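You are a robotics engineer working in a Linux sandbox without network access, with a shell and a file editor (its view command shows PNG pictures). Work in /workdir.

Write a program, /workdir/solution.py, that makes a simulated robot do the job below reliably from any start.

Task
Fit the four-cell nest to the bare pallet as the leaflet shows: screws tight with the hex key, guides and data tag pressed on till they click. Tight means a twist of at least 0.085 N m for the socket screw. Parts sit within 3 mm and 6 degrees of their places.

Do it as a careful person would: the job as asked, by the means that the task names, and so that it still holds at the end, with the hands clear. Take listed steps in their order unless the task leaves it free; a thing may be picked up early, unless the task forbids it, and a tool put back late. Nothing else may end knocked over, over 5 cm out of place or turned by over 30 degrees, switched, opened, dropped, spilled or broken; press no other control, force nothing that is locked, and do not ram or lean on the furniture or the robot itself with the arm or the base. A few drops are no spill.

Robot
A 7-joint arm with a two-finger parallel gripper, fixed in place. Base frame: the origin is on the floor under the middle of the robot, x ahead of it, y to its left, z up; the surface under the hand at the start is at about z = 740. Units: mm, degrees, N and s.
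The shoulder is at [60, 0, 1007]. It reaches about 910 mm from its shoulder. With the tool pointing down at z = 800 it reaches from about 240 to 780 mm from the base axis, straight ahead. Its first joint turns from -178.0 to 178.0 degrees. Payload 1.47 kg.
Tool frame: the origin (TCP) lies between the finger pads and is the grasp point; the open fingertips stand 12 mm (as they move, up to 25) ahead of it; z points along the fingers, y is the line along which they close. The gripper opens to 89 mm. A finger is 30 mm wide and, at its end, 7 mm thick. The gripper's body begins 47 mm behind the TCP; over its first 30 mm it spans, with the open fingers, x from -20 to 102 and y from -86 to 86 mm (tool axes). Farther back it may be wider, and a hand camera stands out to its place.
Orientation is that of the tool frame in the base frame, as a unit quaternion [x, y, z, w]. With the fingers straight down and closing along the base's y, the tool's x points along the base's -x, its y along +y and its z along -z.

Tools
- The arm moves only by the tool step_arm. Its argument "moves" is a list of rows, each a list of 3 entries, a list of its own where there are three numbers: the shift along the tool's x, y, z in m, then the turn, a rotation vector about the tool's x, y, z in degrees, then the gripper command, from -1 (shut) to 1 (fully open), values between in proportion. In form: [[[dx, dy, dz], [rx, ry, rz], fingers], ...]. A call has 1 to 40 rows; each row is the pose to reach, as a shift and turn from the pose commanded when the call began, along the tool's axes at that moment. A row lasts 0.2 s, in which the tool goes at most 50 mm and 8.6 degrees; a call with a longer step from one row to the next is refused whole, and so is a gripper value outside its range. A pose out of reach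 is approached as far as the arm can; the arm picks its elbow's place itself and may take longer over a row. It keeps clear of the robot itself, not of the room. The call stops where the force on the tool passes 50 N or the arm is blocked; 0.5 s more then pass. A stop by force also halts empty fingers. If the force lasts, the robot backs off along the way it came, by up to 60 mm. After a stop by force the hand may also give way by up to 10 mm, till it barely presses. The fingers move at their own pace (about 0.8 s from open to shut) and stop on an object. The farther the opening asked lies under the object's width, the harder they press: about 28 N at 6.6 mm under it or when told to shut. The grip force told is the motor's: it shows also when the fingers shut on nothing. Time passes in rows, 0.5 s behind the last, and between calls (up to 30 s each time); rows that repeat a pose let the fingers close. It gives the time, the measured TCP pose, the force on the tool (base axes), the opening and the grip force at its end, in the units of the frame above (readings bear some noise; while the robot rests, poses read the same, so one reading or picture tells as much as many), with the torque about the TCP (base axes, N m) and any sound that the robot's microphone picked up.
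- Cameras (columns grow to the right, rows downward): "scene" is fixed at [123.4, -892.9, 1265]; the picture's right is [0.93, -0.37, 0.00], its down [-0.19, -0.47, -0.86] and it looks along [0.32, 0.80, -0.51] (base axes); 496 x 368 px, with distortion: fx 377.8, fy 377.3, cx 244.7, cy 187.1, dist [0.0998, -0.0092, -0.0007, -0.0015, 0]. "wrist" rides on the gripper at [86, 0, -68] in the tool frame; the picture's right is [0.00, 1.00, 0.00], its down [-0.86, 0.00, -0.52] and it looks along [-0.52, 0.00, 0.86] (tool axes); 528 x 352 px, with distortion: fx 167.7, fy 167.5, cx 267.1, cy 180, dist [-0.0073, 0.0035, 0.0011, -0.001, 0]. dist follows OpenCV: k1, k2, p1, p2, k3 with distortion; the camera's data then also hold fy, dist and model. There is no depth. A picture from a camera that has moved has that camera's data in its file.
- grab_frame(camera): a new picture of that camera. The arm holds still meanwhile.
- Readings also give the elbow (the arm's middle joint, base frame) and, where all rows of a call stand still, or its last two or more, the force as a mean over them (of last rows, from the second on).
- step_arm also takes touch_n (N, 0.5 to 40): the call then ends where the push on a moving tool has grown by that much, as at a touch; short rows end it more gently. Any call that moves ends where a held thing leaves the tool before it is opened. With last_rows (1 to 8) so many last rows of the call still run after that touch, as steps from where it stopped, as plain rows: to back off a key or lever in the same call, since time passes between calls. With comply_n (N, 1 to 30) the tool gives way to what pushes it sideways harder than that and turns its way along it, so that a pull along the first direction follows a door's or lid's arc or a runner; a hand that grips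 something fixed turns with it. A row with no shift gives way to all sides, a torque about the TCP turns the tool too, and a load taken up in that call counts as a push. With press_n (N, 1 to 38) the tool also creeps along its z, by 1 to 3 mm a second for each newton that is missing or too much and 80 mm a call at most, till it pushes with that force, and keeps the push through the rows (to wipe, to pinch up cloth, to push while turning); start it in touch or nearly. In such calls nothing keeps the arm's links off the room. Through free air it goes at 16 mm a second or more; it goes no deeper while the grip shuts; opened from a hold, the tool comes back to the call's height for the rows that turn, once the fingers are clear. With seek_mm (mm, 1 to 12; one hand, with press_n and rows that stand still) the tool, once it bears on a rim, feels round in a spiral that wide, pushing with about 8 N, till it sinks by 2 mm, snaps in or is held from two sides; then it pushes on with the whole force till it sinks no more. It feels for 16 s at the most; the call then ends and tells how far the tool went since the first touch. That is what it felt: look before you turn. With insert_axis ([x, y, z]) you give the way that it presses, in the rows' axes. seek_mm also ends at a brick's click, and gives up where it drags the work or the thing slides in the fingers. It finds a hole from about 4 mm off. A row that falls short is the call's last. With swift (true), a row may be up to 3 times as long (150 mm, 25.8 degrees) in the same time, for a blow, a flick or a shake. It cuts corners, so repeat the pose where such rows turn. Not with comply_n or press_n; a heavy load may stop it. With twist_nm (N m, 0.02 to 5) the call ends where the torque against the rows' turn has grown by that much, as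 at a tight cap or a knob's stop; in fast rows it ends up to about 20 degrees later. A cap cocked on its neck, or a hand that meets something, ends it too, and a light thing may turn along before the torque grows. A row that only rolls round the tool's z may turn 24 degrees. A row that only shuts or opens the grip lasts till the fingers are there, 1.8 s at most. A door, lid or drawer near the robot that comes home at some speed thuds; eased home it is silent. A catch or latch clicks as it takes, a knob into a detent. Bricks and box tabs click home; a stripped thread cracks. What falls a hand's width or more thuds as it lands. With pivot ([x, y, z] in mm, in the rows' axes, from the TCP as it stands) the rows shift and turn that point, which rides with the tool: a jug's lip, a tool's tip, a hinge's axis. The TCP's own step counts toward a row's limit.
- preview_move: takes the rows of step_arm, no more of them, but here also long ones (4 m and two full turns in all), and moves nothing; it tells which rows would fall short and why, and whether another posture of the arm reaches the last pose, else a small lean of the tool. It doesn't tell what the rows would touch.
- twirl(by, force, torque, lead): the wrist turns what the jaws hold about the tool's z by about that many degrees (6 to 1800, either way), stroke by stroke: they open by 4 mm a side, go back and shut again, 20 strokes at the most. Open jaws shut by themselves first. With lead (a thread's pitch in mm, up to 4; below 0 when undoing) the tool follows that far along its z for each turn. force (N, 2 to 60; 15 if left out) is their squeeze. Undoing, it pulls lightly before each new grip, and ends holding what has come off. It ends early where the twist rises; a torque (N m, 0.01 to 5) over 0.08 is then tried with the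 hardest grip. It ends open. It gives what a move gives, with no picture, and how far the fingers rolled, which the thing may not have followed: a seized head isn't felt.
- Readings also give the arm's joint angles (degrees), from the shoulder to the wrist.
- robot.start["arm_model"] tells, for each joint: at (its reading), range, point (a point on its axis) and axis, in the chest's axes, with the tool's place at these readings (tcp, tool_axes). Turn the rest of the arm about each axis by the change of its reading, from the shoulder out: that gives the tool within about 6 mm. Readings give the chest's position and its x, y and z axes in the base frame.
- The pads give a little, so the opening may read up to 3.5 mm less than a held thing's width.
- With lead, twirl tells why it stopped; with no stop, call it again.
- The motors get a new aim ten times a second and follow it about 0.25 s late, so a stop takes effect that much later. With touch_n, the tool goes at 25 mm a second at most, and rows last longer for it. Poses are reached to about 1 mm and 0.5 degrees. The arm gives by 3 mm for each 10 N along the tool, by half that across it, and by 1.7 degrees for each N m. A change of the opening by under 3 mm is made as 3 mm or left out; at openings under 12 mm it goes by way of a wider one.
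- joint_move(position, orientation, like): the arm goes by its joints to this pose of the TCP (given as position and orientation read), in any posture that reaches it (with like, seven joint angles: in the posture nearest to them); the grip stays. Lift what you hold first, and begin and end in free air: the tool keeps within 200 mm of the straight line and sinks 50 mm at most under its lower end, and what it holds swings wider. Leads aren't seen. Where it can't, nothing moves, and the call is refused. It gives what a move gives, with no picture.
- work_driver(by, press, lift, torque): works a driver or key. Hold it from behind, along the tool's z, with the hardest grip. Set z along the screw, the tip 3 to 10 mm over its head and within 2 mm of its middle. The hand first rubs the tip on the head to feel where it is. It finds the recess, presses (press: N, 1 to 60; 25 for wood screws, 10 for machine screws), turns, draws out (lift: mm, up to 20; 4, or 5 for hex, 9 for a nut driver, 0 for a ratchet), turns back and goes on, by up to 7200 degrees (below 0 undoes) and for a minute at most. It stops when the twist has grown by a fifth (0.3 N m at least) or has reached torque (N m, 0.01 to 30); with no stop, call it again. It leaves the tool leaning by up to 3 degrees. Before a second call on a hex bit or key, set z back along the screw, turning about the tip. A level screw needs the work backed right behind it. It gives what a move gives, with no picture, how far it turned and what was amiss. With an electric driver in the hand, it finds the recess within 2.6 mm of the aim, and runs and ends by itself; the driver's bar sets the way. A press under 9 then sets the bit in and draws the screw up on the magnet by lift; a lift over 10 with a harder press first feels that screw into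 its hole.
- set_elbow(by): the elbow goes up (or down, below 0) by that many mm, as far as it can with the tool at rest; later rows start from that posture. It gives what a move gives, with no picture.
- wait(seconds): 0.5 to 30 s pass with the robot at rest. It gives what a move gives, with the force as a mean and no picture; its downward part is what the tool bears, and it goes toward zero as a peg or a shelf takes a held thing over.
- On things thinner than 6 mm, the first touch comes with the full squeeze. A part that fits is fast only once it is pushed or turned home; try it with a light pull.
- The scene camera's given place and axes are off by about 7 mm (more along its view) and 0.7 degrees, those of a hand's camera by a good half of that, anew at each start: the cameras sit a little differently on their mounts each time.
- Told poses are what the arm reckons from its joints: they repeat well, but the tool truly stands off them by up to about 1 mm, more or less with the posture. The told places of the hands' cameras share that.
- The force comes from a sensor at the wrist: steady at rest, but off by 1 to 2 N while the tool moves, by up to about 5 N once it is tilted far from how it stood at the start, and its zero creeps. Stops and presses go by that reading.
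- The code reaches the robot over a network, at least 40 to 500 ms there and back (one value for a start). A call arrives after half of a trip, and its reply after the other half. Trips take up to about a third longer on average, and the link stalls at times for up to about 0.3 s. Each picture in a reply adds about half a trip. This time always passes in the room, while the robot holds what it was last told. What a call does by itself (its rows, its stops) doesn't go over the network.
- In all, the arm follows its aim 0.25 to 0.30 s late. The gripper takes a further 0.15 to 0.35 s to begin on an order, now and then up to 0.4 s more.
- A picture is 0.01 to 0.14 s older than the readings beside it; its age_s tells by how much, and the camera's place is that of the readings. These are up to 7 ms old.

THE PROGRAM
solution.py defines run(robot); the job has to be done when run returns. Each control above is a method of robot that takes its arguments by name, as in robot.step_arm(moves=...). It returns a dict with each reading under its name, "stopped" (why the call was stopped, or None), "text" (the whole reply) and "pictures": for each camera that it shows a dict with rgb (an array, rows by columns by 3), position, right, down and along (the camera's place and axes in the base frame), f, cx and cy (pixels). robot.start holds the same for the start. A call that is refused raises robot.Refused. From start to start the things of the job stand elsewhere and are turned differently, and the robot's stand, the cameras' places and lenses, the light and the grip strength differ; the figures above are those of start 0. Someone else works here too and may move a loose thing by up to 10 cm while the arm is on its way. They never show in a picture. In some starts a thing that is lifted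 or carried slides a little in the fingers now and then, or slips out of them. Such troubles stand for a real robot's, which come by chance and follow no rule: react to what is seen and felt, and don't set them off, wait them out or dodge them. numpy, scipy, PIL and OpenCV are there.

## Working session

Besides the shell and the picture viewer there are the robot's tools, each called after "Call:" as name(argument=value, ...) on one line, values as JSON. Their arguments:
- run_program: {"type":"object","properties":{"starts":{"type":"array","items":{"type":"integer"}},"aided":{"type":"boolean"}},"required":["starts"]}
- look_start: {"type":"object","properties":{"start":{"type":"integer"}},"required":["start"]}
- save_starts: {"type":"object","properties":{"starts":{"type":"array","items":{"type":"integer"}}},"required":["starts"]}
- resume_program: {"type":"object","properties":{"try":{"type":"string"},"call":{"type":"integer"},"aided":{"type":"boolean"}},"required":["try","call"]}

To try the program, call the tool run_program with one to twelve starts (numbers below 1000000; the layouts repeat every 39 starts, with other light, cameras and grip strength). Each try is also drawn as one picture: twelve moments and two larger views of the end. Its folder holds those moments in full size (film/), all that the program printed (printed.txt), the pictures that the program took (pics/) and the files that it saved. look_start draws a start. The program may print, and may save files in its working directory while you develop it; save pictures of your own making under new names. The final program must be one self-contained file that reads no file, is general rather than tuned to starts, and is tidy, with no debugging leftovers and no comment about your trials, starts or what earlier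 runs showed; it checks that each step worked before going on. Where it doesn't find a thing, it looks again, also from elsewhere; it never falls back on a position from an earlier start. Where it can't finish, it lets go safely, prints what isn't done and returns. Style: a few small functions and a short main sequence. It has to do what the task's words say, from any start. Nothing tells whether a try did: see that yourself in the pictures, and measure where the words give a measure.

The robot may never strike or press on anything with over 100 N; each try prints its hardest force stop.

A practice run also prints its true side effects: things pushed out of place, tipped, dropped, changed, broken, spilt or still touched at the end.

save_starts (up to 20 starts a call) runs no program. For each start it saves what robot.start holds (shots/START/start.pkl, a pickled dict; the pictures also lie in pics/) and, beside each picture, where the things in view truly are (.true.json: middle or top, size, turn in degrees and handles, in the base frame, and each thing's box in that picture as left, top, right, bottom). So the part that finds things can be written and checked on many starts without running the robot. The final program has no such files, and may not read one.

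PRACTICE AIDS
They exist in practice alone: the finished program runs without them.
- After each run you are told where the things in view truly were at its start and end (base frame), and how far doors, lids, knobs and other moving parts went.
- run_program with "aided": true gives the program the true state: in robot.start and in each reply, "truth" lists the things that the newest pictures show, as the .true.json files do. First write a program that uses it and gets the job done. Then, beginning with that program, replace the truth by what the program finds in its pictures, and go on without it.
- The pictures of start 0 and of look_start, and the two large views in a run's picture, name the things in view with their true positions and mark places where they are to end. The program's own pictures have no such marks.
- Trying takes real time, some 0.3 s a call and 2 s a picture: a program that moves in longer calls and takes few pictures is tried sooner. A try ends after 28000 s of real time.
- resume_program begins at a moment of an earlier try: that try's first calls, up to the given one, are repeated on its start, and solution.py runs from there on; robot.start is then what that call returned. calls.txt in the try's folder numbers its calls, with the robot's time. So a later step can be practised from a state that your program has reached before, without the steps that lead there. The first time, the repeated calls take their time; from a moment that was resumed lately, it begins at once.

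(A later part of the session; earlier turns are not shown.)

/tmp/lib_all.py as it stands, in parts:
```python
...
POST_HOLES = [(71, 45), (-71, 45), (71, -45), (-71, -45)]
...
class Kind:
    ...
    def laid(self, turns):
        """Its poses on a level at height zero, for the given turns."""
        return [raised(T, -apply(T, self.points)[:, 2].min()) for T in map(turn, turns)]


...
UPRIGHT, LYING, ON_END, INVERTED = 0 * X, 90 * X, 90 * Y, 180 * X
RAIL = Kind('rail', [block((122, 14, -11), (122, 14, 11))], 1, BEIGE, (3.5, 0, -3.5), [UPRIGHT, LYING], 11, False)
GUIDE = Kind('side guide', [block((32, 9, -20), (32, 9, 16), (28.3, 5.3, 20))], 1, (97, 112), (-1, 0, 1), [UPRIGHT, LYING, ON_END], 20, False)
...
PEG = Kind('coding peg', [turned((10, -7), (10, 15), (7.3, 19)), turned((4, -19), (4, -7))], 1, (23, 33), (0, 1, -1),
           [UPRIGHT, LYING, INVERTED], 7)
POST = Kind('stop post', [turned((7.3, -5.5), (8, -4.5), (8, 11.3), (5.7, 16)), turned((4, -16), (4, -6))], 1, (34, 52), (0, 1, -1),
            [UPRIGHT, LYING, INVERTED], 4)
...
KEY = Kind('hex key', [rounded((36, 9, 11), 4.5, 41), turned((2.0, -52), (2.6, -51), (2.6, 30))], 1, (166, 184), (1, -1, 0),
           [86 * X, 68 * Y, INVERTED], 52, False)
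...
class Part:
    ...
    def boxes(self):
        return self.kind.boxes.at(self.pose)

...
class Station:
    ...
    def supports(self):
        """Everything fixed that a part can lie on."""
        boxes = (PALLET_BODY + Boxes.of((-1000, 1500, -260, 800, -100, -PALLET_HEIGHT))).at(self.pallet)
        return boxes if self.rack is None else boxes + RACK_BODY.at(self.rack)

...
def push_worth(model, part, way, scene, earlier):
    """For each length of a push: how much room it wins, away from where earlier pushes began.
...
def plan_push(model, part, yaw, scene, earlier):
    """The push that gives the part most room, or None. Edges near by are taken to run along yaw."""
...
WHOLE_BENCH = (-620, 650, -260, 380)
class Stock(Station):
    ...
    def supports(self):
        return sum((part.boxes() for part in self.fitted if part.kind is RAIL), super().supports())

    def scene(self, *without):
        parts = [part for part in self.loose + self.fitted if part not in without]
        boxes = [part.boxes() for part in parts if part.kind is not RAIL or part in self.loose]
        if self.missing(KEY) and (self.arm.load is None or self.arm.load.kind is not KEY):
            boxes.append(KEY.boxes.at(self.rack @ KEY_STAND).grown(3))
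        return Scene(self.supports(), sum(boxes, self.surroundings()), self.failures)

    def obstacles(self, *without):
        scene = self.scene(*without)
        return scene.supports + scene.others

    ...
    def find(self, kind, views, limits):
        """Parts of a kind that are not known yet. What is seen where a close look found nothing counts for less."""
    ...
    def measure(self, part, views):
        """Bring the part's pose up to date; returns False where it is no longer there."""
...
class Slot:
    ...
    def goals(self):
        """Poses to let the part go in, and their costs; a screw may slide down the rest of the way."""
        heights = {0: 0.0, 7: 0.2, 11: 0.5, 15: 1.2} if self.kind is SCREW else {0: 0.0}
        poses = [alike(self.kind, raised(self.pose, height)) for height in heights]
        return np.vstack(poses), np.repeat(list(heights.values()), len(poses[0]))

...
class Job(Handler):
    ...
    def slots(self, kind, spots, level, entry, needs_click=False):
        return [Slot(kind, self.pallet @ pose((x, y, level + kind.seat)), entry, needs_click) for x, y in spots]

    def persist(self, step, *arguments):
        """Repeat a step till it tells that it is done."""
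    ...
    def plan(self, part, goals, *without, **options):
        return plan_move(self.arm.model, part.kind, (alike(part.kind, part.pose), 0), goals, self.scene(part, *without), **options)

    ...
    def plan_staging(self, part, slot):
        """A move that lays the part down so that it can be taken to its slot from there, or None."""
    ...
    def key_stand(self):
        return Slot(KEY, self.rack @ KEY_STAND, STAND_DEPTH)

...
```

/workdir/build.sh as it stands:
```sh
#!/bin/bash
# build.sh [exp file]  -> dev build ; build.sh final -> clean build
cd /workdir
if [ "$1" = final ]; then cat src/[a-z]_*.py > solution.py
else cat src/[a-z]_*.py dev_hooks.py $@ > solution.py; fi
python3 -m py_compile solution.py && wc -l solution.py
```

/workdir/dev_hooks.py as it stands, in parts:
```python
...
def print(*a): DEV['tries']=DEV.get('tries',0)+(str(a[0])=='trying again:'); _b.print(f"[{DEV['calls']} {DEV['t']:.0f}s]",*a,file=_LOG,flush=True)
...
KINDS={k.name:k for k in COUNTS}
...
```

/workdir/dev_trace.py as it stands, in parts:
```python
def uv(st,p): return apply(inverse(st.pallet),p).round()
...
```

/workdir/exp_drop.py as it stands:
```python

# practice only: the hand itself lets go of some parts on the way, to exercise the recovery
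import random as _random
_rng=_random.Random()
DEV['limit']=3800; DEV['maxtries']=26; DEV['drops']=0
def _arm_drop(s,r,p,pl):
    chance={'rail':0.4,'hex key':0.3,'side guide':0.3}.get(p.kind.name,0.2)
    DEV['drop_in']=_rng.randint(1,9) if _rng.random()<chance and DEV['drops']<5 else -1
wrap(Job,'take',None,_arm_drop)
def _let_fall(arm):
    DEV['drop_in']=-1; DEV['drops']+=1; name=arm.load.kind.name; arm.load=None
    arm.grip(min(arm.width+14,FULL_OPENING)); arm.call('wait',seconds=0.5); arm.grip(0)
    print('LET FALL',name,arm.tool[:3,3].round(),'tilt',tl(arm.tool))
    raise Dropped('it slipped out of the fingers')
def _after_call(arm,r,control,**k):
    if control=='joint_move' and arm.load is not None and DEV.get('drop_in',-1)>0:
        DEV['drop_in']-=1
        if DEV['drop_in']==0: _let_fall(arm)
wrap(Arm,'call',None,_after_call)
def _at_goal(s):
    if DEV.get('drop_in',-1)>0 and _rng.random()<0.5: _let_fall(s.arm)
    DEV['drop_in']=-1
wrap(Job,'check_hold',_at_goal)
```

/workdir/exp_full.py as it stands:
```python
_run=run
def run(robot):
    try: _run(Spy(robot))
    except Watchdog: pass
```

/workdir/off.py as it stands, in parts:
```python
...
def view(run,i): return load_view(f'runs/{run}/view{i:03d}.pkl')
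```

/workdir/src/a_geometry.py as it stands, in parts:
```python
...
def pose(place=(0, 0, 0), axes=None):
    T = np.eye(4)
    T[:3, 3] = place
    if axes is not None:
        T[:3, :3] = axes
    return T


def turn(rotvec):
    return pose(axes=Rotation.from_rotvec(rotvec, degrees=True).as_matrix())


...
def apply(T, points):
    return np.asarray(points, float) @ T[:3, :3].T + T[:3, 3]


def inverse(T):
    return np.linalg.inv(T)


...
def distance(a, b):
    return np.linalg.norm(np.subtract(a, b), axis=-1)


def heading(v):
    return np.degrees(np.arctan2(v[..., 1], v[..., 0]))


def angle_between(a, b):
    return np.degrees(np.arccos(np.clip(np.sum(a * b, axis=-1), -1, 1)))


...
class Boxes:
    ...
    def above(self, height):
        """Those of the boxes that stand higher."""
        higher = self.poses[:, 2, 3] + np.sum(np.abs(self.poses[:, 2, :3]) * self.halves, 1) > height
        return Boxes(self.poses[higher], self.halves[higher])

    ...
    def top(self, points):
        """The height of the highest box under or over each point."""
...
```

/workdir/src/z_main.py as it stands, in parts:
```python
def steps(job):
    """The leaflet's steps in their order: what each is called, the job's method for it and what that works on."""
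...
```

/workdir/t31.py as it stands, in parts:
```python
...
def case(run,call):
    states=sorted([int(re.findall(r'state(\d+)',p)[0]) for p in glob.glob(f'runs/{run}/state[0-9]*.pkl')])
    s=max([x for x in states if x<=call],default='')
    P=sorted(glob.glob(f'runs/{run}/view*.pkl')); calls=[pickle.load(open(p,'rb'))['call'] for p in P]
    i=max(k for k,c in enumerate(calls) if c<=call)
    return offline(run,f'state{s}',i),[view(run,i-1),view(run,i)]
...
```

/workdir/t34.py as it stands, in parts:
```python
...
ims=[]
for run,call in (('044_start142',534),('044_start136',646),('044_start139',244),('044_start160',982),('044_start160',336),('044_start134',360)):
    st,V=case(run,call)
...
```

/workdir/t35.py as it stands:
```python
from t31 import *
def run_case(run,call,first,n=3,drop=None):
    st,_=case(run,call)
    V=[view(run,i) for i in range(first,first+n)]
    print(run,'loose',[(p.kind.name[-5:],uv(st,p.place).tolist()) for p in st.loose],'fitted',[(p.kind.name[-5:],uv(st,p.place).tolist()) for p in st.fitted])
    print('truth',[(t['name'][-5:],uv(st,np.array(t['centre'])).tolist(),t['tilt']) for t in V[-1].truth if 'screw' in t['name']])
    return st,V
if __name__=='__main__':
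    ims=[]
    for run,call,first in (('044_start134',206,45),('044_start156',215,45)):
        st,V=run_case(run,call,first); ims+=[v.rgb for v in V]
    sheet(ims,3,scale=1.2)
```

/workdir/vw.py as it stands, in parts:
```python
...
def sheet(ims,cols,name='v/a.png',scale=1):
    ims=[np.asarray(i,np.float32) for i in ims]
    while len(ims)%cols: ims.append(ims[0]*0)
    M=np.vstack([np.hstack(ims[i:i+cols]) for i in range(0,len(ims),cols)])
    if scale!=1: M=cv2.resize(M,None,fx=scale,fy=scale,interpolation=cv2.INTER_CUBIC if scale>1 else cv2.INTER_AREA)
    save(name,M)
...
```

```bash
cd /workdir && cat > t47.py <<'E'
from t35 import *
def show(st,L): return [(p.kind.name[-5:],uv(st,p.place).tolist(),round(angle_between(p.pose[:3,2],Z)),round(heading(p.pose[:3,0])-heading(st.pallet[:3,0])),round(p.match,2)) for p in L]
def truth(st,v,n): print('   truth',[(uv(st,np.array(t['centre'])).tolist(),t['yaw']-round(heading(st.pallet[:3,0])),t['tilt']) for t in v.truth if n in t['name']])
run='044_start142'
st,_=case(run,515); V=[view(run,i) for i in (92,93,94)]
st.loose=[p for p in st.loose if distance(uv(st,p.place)[:2],(-266,-179))>6]
print(show(st,st.find(GUIDE,V,WHOLE_BENCH))); truth(st,V[0],'guide')
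ims=[v.rgb for v in V]
run='044_start136'
st,_=case(run,600); V=[view(run,i) for i in (111,112,113)]
st.loose=[p for p in st.loose if distance(uv(st,p.place)[:2],(392,-203))>6]
print(show(st,st.find(POST,V,WHOLE_BENCH))); truth(st,V[0],'post')
st,V=case(run,646); ims+=[v.rgb for v in V]
print(show(st,st.loose)); truth(st,V[0],'post')
p=[p for p in st.loose if p.kind is POST][0]
print(st.measure(p,V),show(st,[p]),(inverse(st.pallet)@p.pose)[:3,2])
slot=st.slots(POST,POST_HOLES,22,12)[3]
print(st.plan(p,slot.goals()),st.plan_staging(p,slot))
for side in range(0,360,45):
    way=turn(Z*(side+heading(st.pallet[:3,0])))[:3,0]; print(side,push_worth(st.arm.model,p,way,st.scene(p),[]).round(1))
print(plan_push(st.arm.model,p,heading(st.pallet[:3,0]),st.scene(p),[]))
sheet(ims,3,scale=1.2)
E
python3 t47.py | sed 's/np.float64//g; s/\.0\b//g'
```

```text
[('guide', [-263, -180, -21], 90, 2, (0.59))]
   truth [([-264, -178, -21], 181, 90), ([104, -182, -21], 226, 90)]
[(' post', [232, -67, -22], 90, 163, (0.59))]
   truth [([164, -214, -14], -21, 0), ([-72, 46, 26], 161, 0), ([232, -67, -22], -17, 90), ([71, 46, 26], 18, 0)]
[('a tag', [108, -175, -22], 0, -7, (0.74)), ('g peg', [244, -185, -10], 0, 6, (0.84)), ('x key', [390, 28, 26], 4, 90, 1), (' post', [72, 42, 30], 90, 207, (0.76))]
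   truth [([71, -44, 26], -46, 0), ([-72, 46, 26], 161, 0), ([232, -67, -22], -17, 90), ([71, 46, 26], 18, 0)]
False [(' post', [72, 42, 30], 90, 207, (0.76))] [-0.46  0.89 -0.  ]
None Plan(cost=(7.235921489760043), width=(34.712812921102035), opening=(49.712812921102035), start=array([[  0.  ,   0.46,   0.89, 582.75],
       [  0.  ,  -0.89,   0.46,  32.43],
       [  1.  ,   0.  ,  -0.  , 799.94],
       [  0.  ,   0.  ,   0.  ,   1.  ]]), goal=array([[  0.  ,   0.5 ,  -0.87, 591.27],
       [ -0.  ,   0.87,   0.5 , 394.67],
       [  1.  ,   0.  ,   0.  , 747.94],
       [  0.  ,   0.  ,   0.  ,   1.  ]]), hold=array([[ 0.  ,  0.  , -1.  , 21.46],
       [ 0.87, -0.5 ,  0.  , -0.  ],
       [-0.5 , -0.87, -0.  ,  0.  ],
       [ 0.  ,  0.  ,  0.  ,  1.  ]]), joints=(array([  3.51,  21.12,  -0.  , 115.02,   0.01,  43.86,  96.25]), array([36.57, 51.14, -0.  , 74.01,  0.  , 54.85,  6.6 ])), firm=False)
0 [-inf -inf  7.1 11.4 -inf -inf -inf -inf -inf -inf -inf -inf -inf -inf -inf -inf -inf -inf -inf]
45 [-inf -inf -inf -inf -inf -inf -inf -inf -inf -inf -inf -inf -inf -inf -inf -inf -inf -inf -inf]
90 [-inf -inf -inf -inf -inf -inf -inf -inf -inf -inf -inf -inf -inf -inf -inf -inf -inf -inf -inf]
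135 [-inf -inf -inf -inf -inf -inf -inf -inf -inf -inf -inf -inf -inf -inf -inf -inf -inf -inf -inf]
180 [ -inf  -inf   8.5  13.3  19.1  24.4  29.5  28.8  28.   26.5  25.   23.5  22.   16.3   2.8  -7.8 -14.2  -6.4  -inf]
225 [-inf -inf -inf -inf -inf -inf -inf -inf -inf -inf -inf -inf -inf -inf -inf -inf -inf -inf -inf]
270 [-inf -inf -inf -inf -inf -inf -inf -inf -inf -inf -inf -inf -inf -inf -inf -inf -inf -inf -inf]
315 [-inf -inf -inf -inf -inf -inf -inf -inf -inf -inf -inf -inf -inf -inf -inf -inf -inf -inf -inf]
Push(cost=(-20.382393794143542), origin=array([582.75,  32.43, 799.94]), way=array([0., 1., 0.]), opening=0, start=array([[  1.  ,  -0.  ,   0.  , 556.04],
       [ -0.  ,  -1.  ,   0.  ,  11.79],
       [  0.  ,   0.  ,  -1.  , 817.5 ],
       [  0.  ,   0.  ,   0.  ,   1.  ]]), end=array([[  1.  ,  -0.  ,   0.  , 556.04],
       [ -0.  ,  -1.  ,   0.  ,  44.79],
       [  0.  ,   0.  ,  -1.  , 817.5 ],
       [  0.  ,   0.  ,   0.  ,   1.  ]]), joints=array([  1.32,  12.44,  -0.  , 119.74,   0.01,  47.81,   1.35]), on_shank=False)
```

View /workdir/v/a.png

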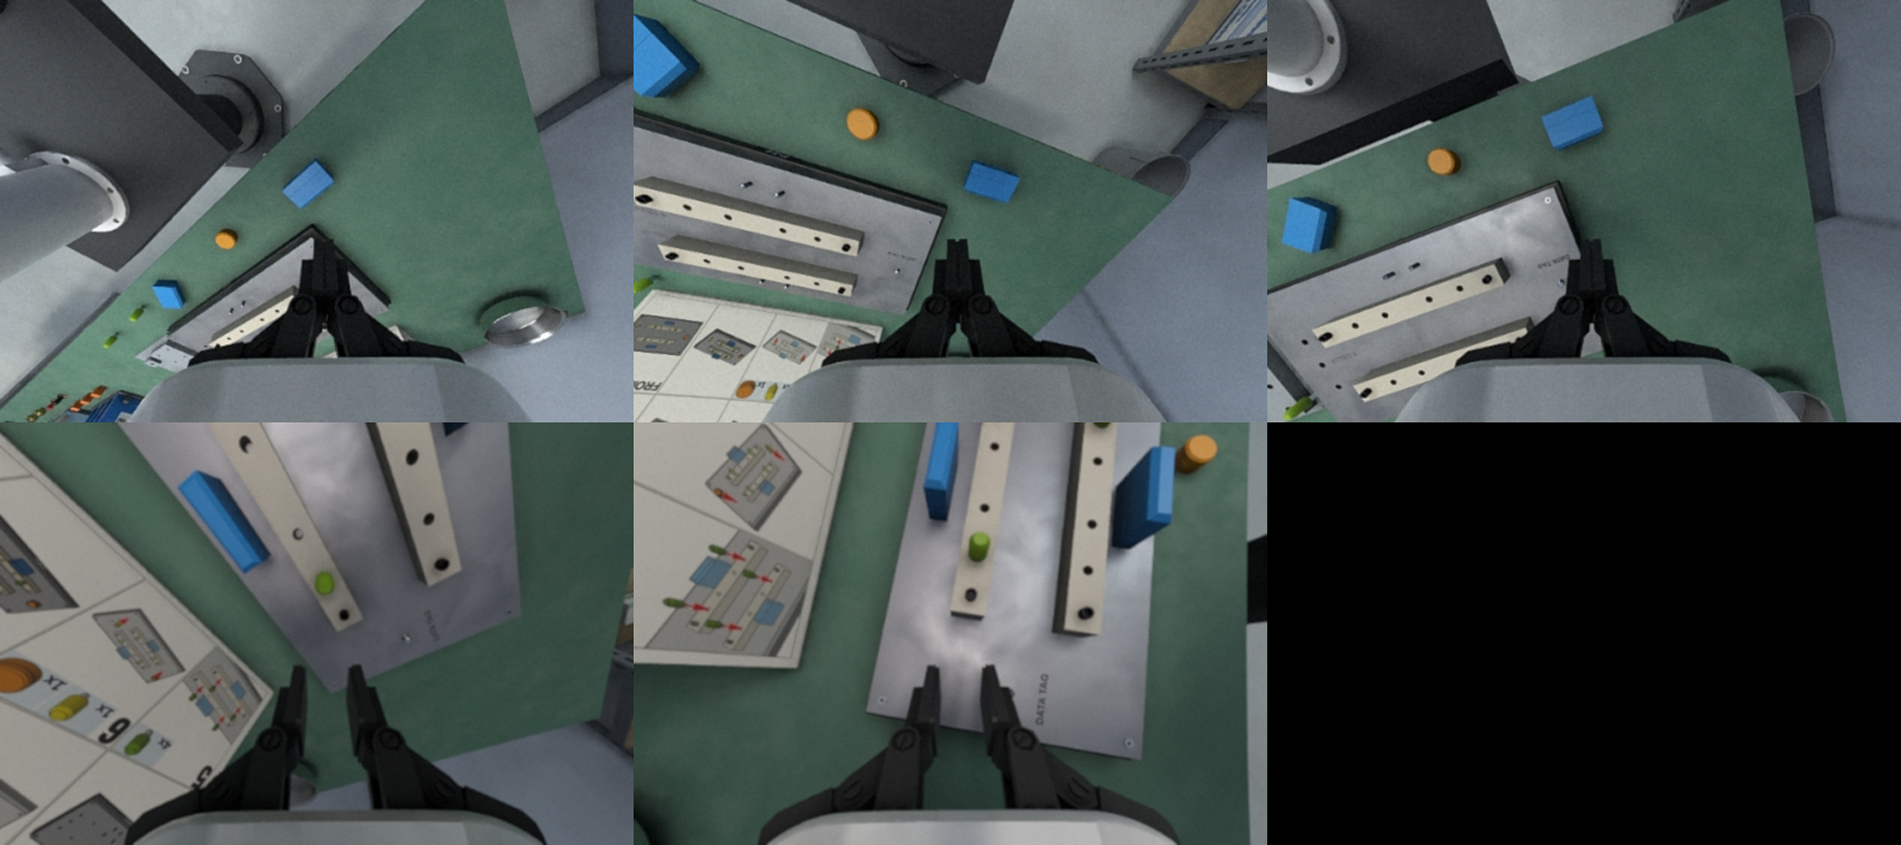

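```bash
cd /workdir && cat simjob.py | head -90
```

```text
# kinematic dry run of the planning logic on the saved layouts
import sys,builtins
from world import *
exec(open("src/z_main.py").read())
def dry(n,sign):
    F=[f for f in sorted(glob.glob('runs/03[1-9]_start*/state.pkl')+glob.glob('runs/0[4-9]*_start*/state.pkl')) if int(f.split('start')[1].split('/')[0])%39==n]
    if F and sign==0: st=offline(F[-1].split('/')[1],'state'); st.arm.joints=np.array([0,10,0,110,0,60,0.])
    else: st,_=world(n,sign or 1)
    log=[]; arm=st.arm; arm.tool=pose((450,0,1000)); arm.clicks=0
    st.loose=[p for p in st.loose if p.kind is not RAIL]
    for s in st.slots(RAIL,RAIL_PLACES,0,12): st.fitted.append(Part(RAIL,s.pose))
    st.inspect=lambda p:p
    def take(p,pl): st.loose.remove(p); arm.load=Part(p.kind,inverse(pl.hold)); st.taken_by=pl; arm.tool=pl.goal@pl.hold; st.last=(p,pl)
    def lay(goal,j):
        p,pl=st.last; st.loose.append(Part(p.kind,goal)); arm.load=None
        log.append(f"stage:{p.kind.name[-5:]}{uv(st,p.place)[:2].astype(int).tolist()}w{pl.width:.0f}c{pl.cost:.0f}")
    def shove(p,pu):
        way=(pu.end[:3,3]-pu.start[:3,3]); log.append(f"PUSH:{p.kind.name[-5:]}{uv(st,p.place)[:2].astype(int).tolist()}{(way@st.pallet[:3,:3])[:2].round().astype(int).tolist()}{'s' if pu.on_shank else ''}")
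        p.pose=pose(way*(1-3/np.linalg.norm(way))*(0.4 if pu.on_shank else 1))@p.pose
    def settle_in(slot,known):
        part=Part(slot.kind,slot.pose); st.loose=[o for o in st.loose if o is not known]
        if slot.kind is KEY: st.loose.append(part); log.append('KEYMOVE') if known is None else 0
        else: st.fitted.append(part)
        if known is None and st.last[1].cost>6: log.append(f"hard:{slot.kind.name[-5:]}{uv(st,st.last[0].place)[:2].astype(int).tolist()}c{st.last[1].cost:.0f}")
        return True
    st.take,st.lay_down,st.shove,st.settle_in=take,lay,shove,settle_in
    st.insert=lambda *a:True; st.let_go=lambda:setattr(arm,'load',None); st.recover=lambda t:log.append('TROUBLE')
    t=time.time()
    for name,step,slot in steps(st)[2:]:
        if step.__name__=='tighten' and not hasattr(st,'done'):
            st.take_key(); log.append(f"keyfrom{uv(st,st.last[0].place)[:2].astype(int).tolist()}c{st.last[1].cost:.1f}")
            st.loose.append(Part(KEY,st.taken_by.start)); arm.load=None; st.take_key=lambda:0; step=None; st.done=1
        if step is None or step.__name__=='tighten' or not any(p.kind is slot.kind for p in st.loose): continue
        try: st.persist(step,slot)
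        except Stuck: log.append('STUCK'); break
    print(n,sign,round(time.time()-t),' '.join(log[:14]),len(log),flush=True)
for n in eval(sys.argv[1]):
    for sign in eval(sys.argv[2]):
        try: dry(n,sign)
        except IndexError as e: print(n,'no truth',e)
```

```bash
cd /workdir && cat > mc.py <<'E'
# dry run of the recovery from random resting places
import sys,re
from t31 import *
import lib
exec(open("src/z_main.py").read())
lib.print=lambda *a:None
def rig(st,log):
    arm=st.arm; arm.tool=pose((450,0,1000)); arm.clicks=0; arm.joints=np.array([0,10,0,110,0,60,0.])
    st.inspect=lambda p:p
    def take(p,pl): st.loose.remove(p); arm.load=Part(p.kind,inverse(pl.hold)); st.taken_by=pl; arm.tool=pl.goal@pl.hold; st.last=(p,pl)
    def lay(goal,j):
        p,pl=st.last; 
        if p.kind is RAIL and abs(goal[2,2])<0.9:
            goal=pose(goal[:3,3]-Z*5)@turn(Z*heading(goal[:3,0]))@turn(UPRIGHT if goal[2,2]>0 else LYING)
        st.loose.append(Part(p.kind,goal)); arm.load=None
        log.append(f"stage:{p.kind.name[-5:]}w{pl.width:.0f}c{pl.cost:.0f}")
    def shove(p,pu):
        way=(pu.end[:3,3]-pu.start[:3,3]); log.append(f"PUSH{(way@st.pallet[:3,:3])[:2].round().astype(int).tolist()}{'s' if pu.on_shank else ''}")
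        p.pose=pose(way*(1-3/np.linalg.norm(way))*(0.4 if pu.on_shank else 1))@p.pose
    def settle_in(slot,known):
        part=Part(slot.kind,slot.pose); st.loose=[o for o in st.loose if o is not known]
        (st.loose if slot.kind is KEY else st.fitted).append(part); return True
    st.take,st.lay_down,st.shove,st.settle_in=take,lay,shove,settle_in
    st.insert=lambda *a:True; st.let_go=lambda:setattr(arm,'load',None)
    def recover(t): log.append('TROUBLE:'+str(t)); raise Stuck
    st.recover=recover
def one(seed,kinds):
    rng=np.random.default_rng(seed); kind=KINDS[rng.choice(kinds)]
    run=rng.choice(sorted(glob.glob('runs/04[23]_start*')))[5:]
    L=[int(l[1:].split()[0]) for l in open(f'runs/{run}/log.txt') if f'=== advance {kind.name}' in l or kind is KEY and '=== tighten' in l]
    call=L[0] if kind is KEY else L[-1]
    st,_=case(run,call+1)
    slot=st.key_stand() if kind is KEY else [s for n,f,s in steps(st) if s.kind is kind and f.__name__=='advance'][-1]
    st.loose=[p for p in st.loose if p.kind is not kind]
    while True:
        at=apply(st.pallet,(rng.uniform(-270,460),rng.uniform(-200,210),0)); at[2]=st.supports().top(at[None])[0]
        rests=kind.laid([r for r in kind.rests if r is not INVERTED and not(kind in(POST,PEG) and r is UPRIGHT)])
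        yaw=rng.uniform(0,360) if rng.random()<.5 else 90*rng.integers(4)+rng.normal()*4
        T=pose(at,st.pallet[:3,:3])@turn(Z*yaw)@rests[rng.integers(len(rests))]
        gap=kind.boxes.at(T).gap(st.obstacles().above(at[2]+1.5))
        if st.supports().top(apply(T,0.7*kind.points)).min()>at[2]-1 and 0<gap<(3 if rng.random()<.9 else 30): break
    part=Part(kind,T); st.loose.append(part); log=[]; rig(st,log); t=time.time()
    try: st.persist(st.advance,slot); ok='ok'
    except Stuck: ok='STUCK'
    R=(inverse(st.pallet)@T)[:3,:3]
    print(seed,run,ok,kind.name,uv(st,T[:3,3]).astype(int).tolist(),'z',R[:,2].round(1).tolist(),'x',R[:,0].round(1).tolist(),round(time.time()-t),' '.join(log[:8]),len(log),flush=True)
    return st,T,slot
if __name__=='__main__':
    for seed in eval(sys.argv[1]): one(seed,sys.argv[2].split(','))
E
timeout 100 python3 mc.py "range(4)" "screw,stop post,coding peg,data tag,side guide,hex key,rail"
```

```text
0 043_start119 ok hex key [249, 182, -8] z [-0.1, -0.9, 0.4] x [-0.0, -0.4, -0.9] 0  0
1 043_start1 ok data tag [383, -27, -18] z [0.0, 0.0, 1.0] x [-0.0, 1.0, 0.0] 1  0
2 042_start115 ok hex key [-17, 10, 22] z [0.9, 0.0, 0.4] x [0.4, 0.0, -0.9] 0  0
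3 042_start104 ok hex key [307, -178, -8] z [0.8, 0.5, 0.4] x [0.3, 0.2, -0.9] 0  0
```

```bash
cd /workdir && ./build.sh dev_trace.py exp_drop.py exp_full.py; OMP_NUM_THREADS=1 OPENBLAS_NUM_THREADS=1 nohup nice -n 15 python3 mc.py "range(10,330)" "screw,screw,stop post,stop post,coding peg,data tag,side guide,hex key,rail" > mc_a.txt 2>&1 &
```

```text
2401 solution.py
```

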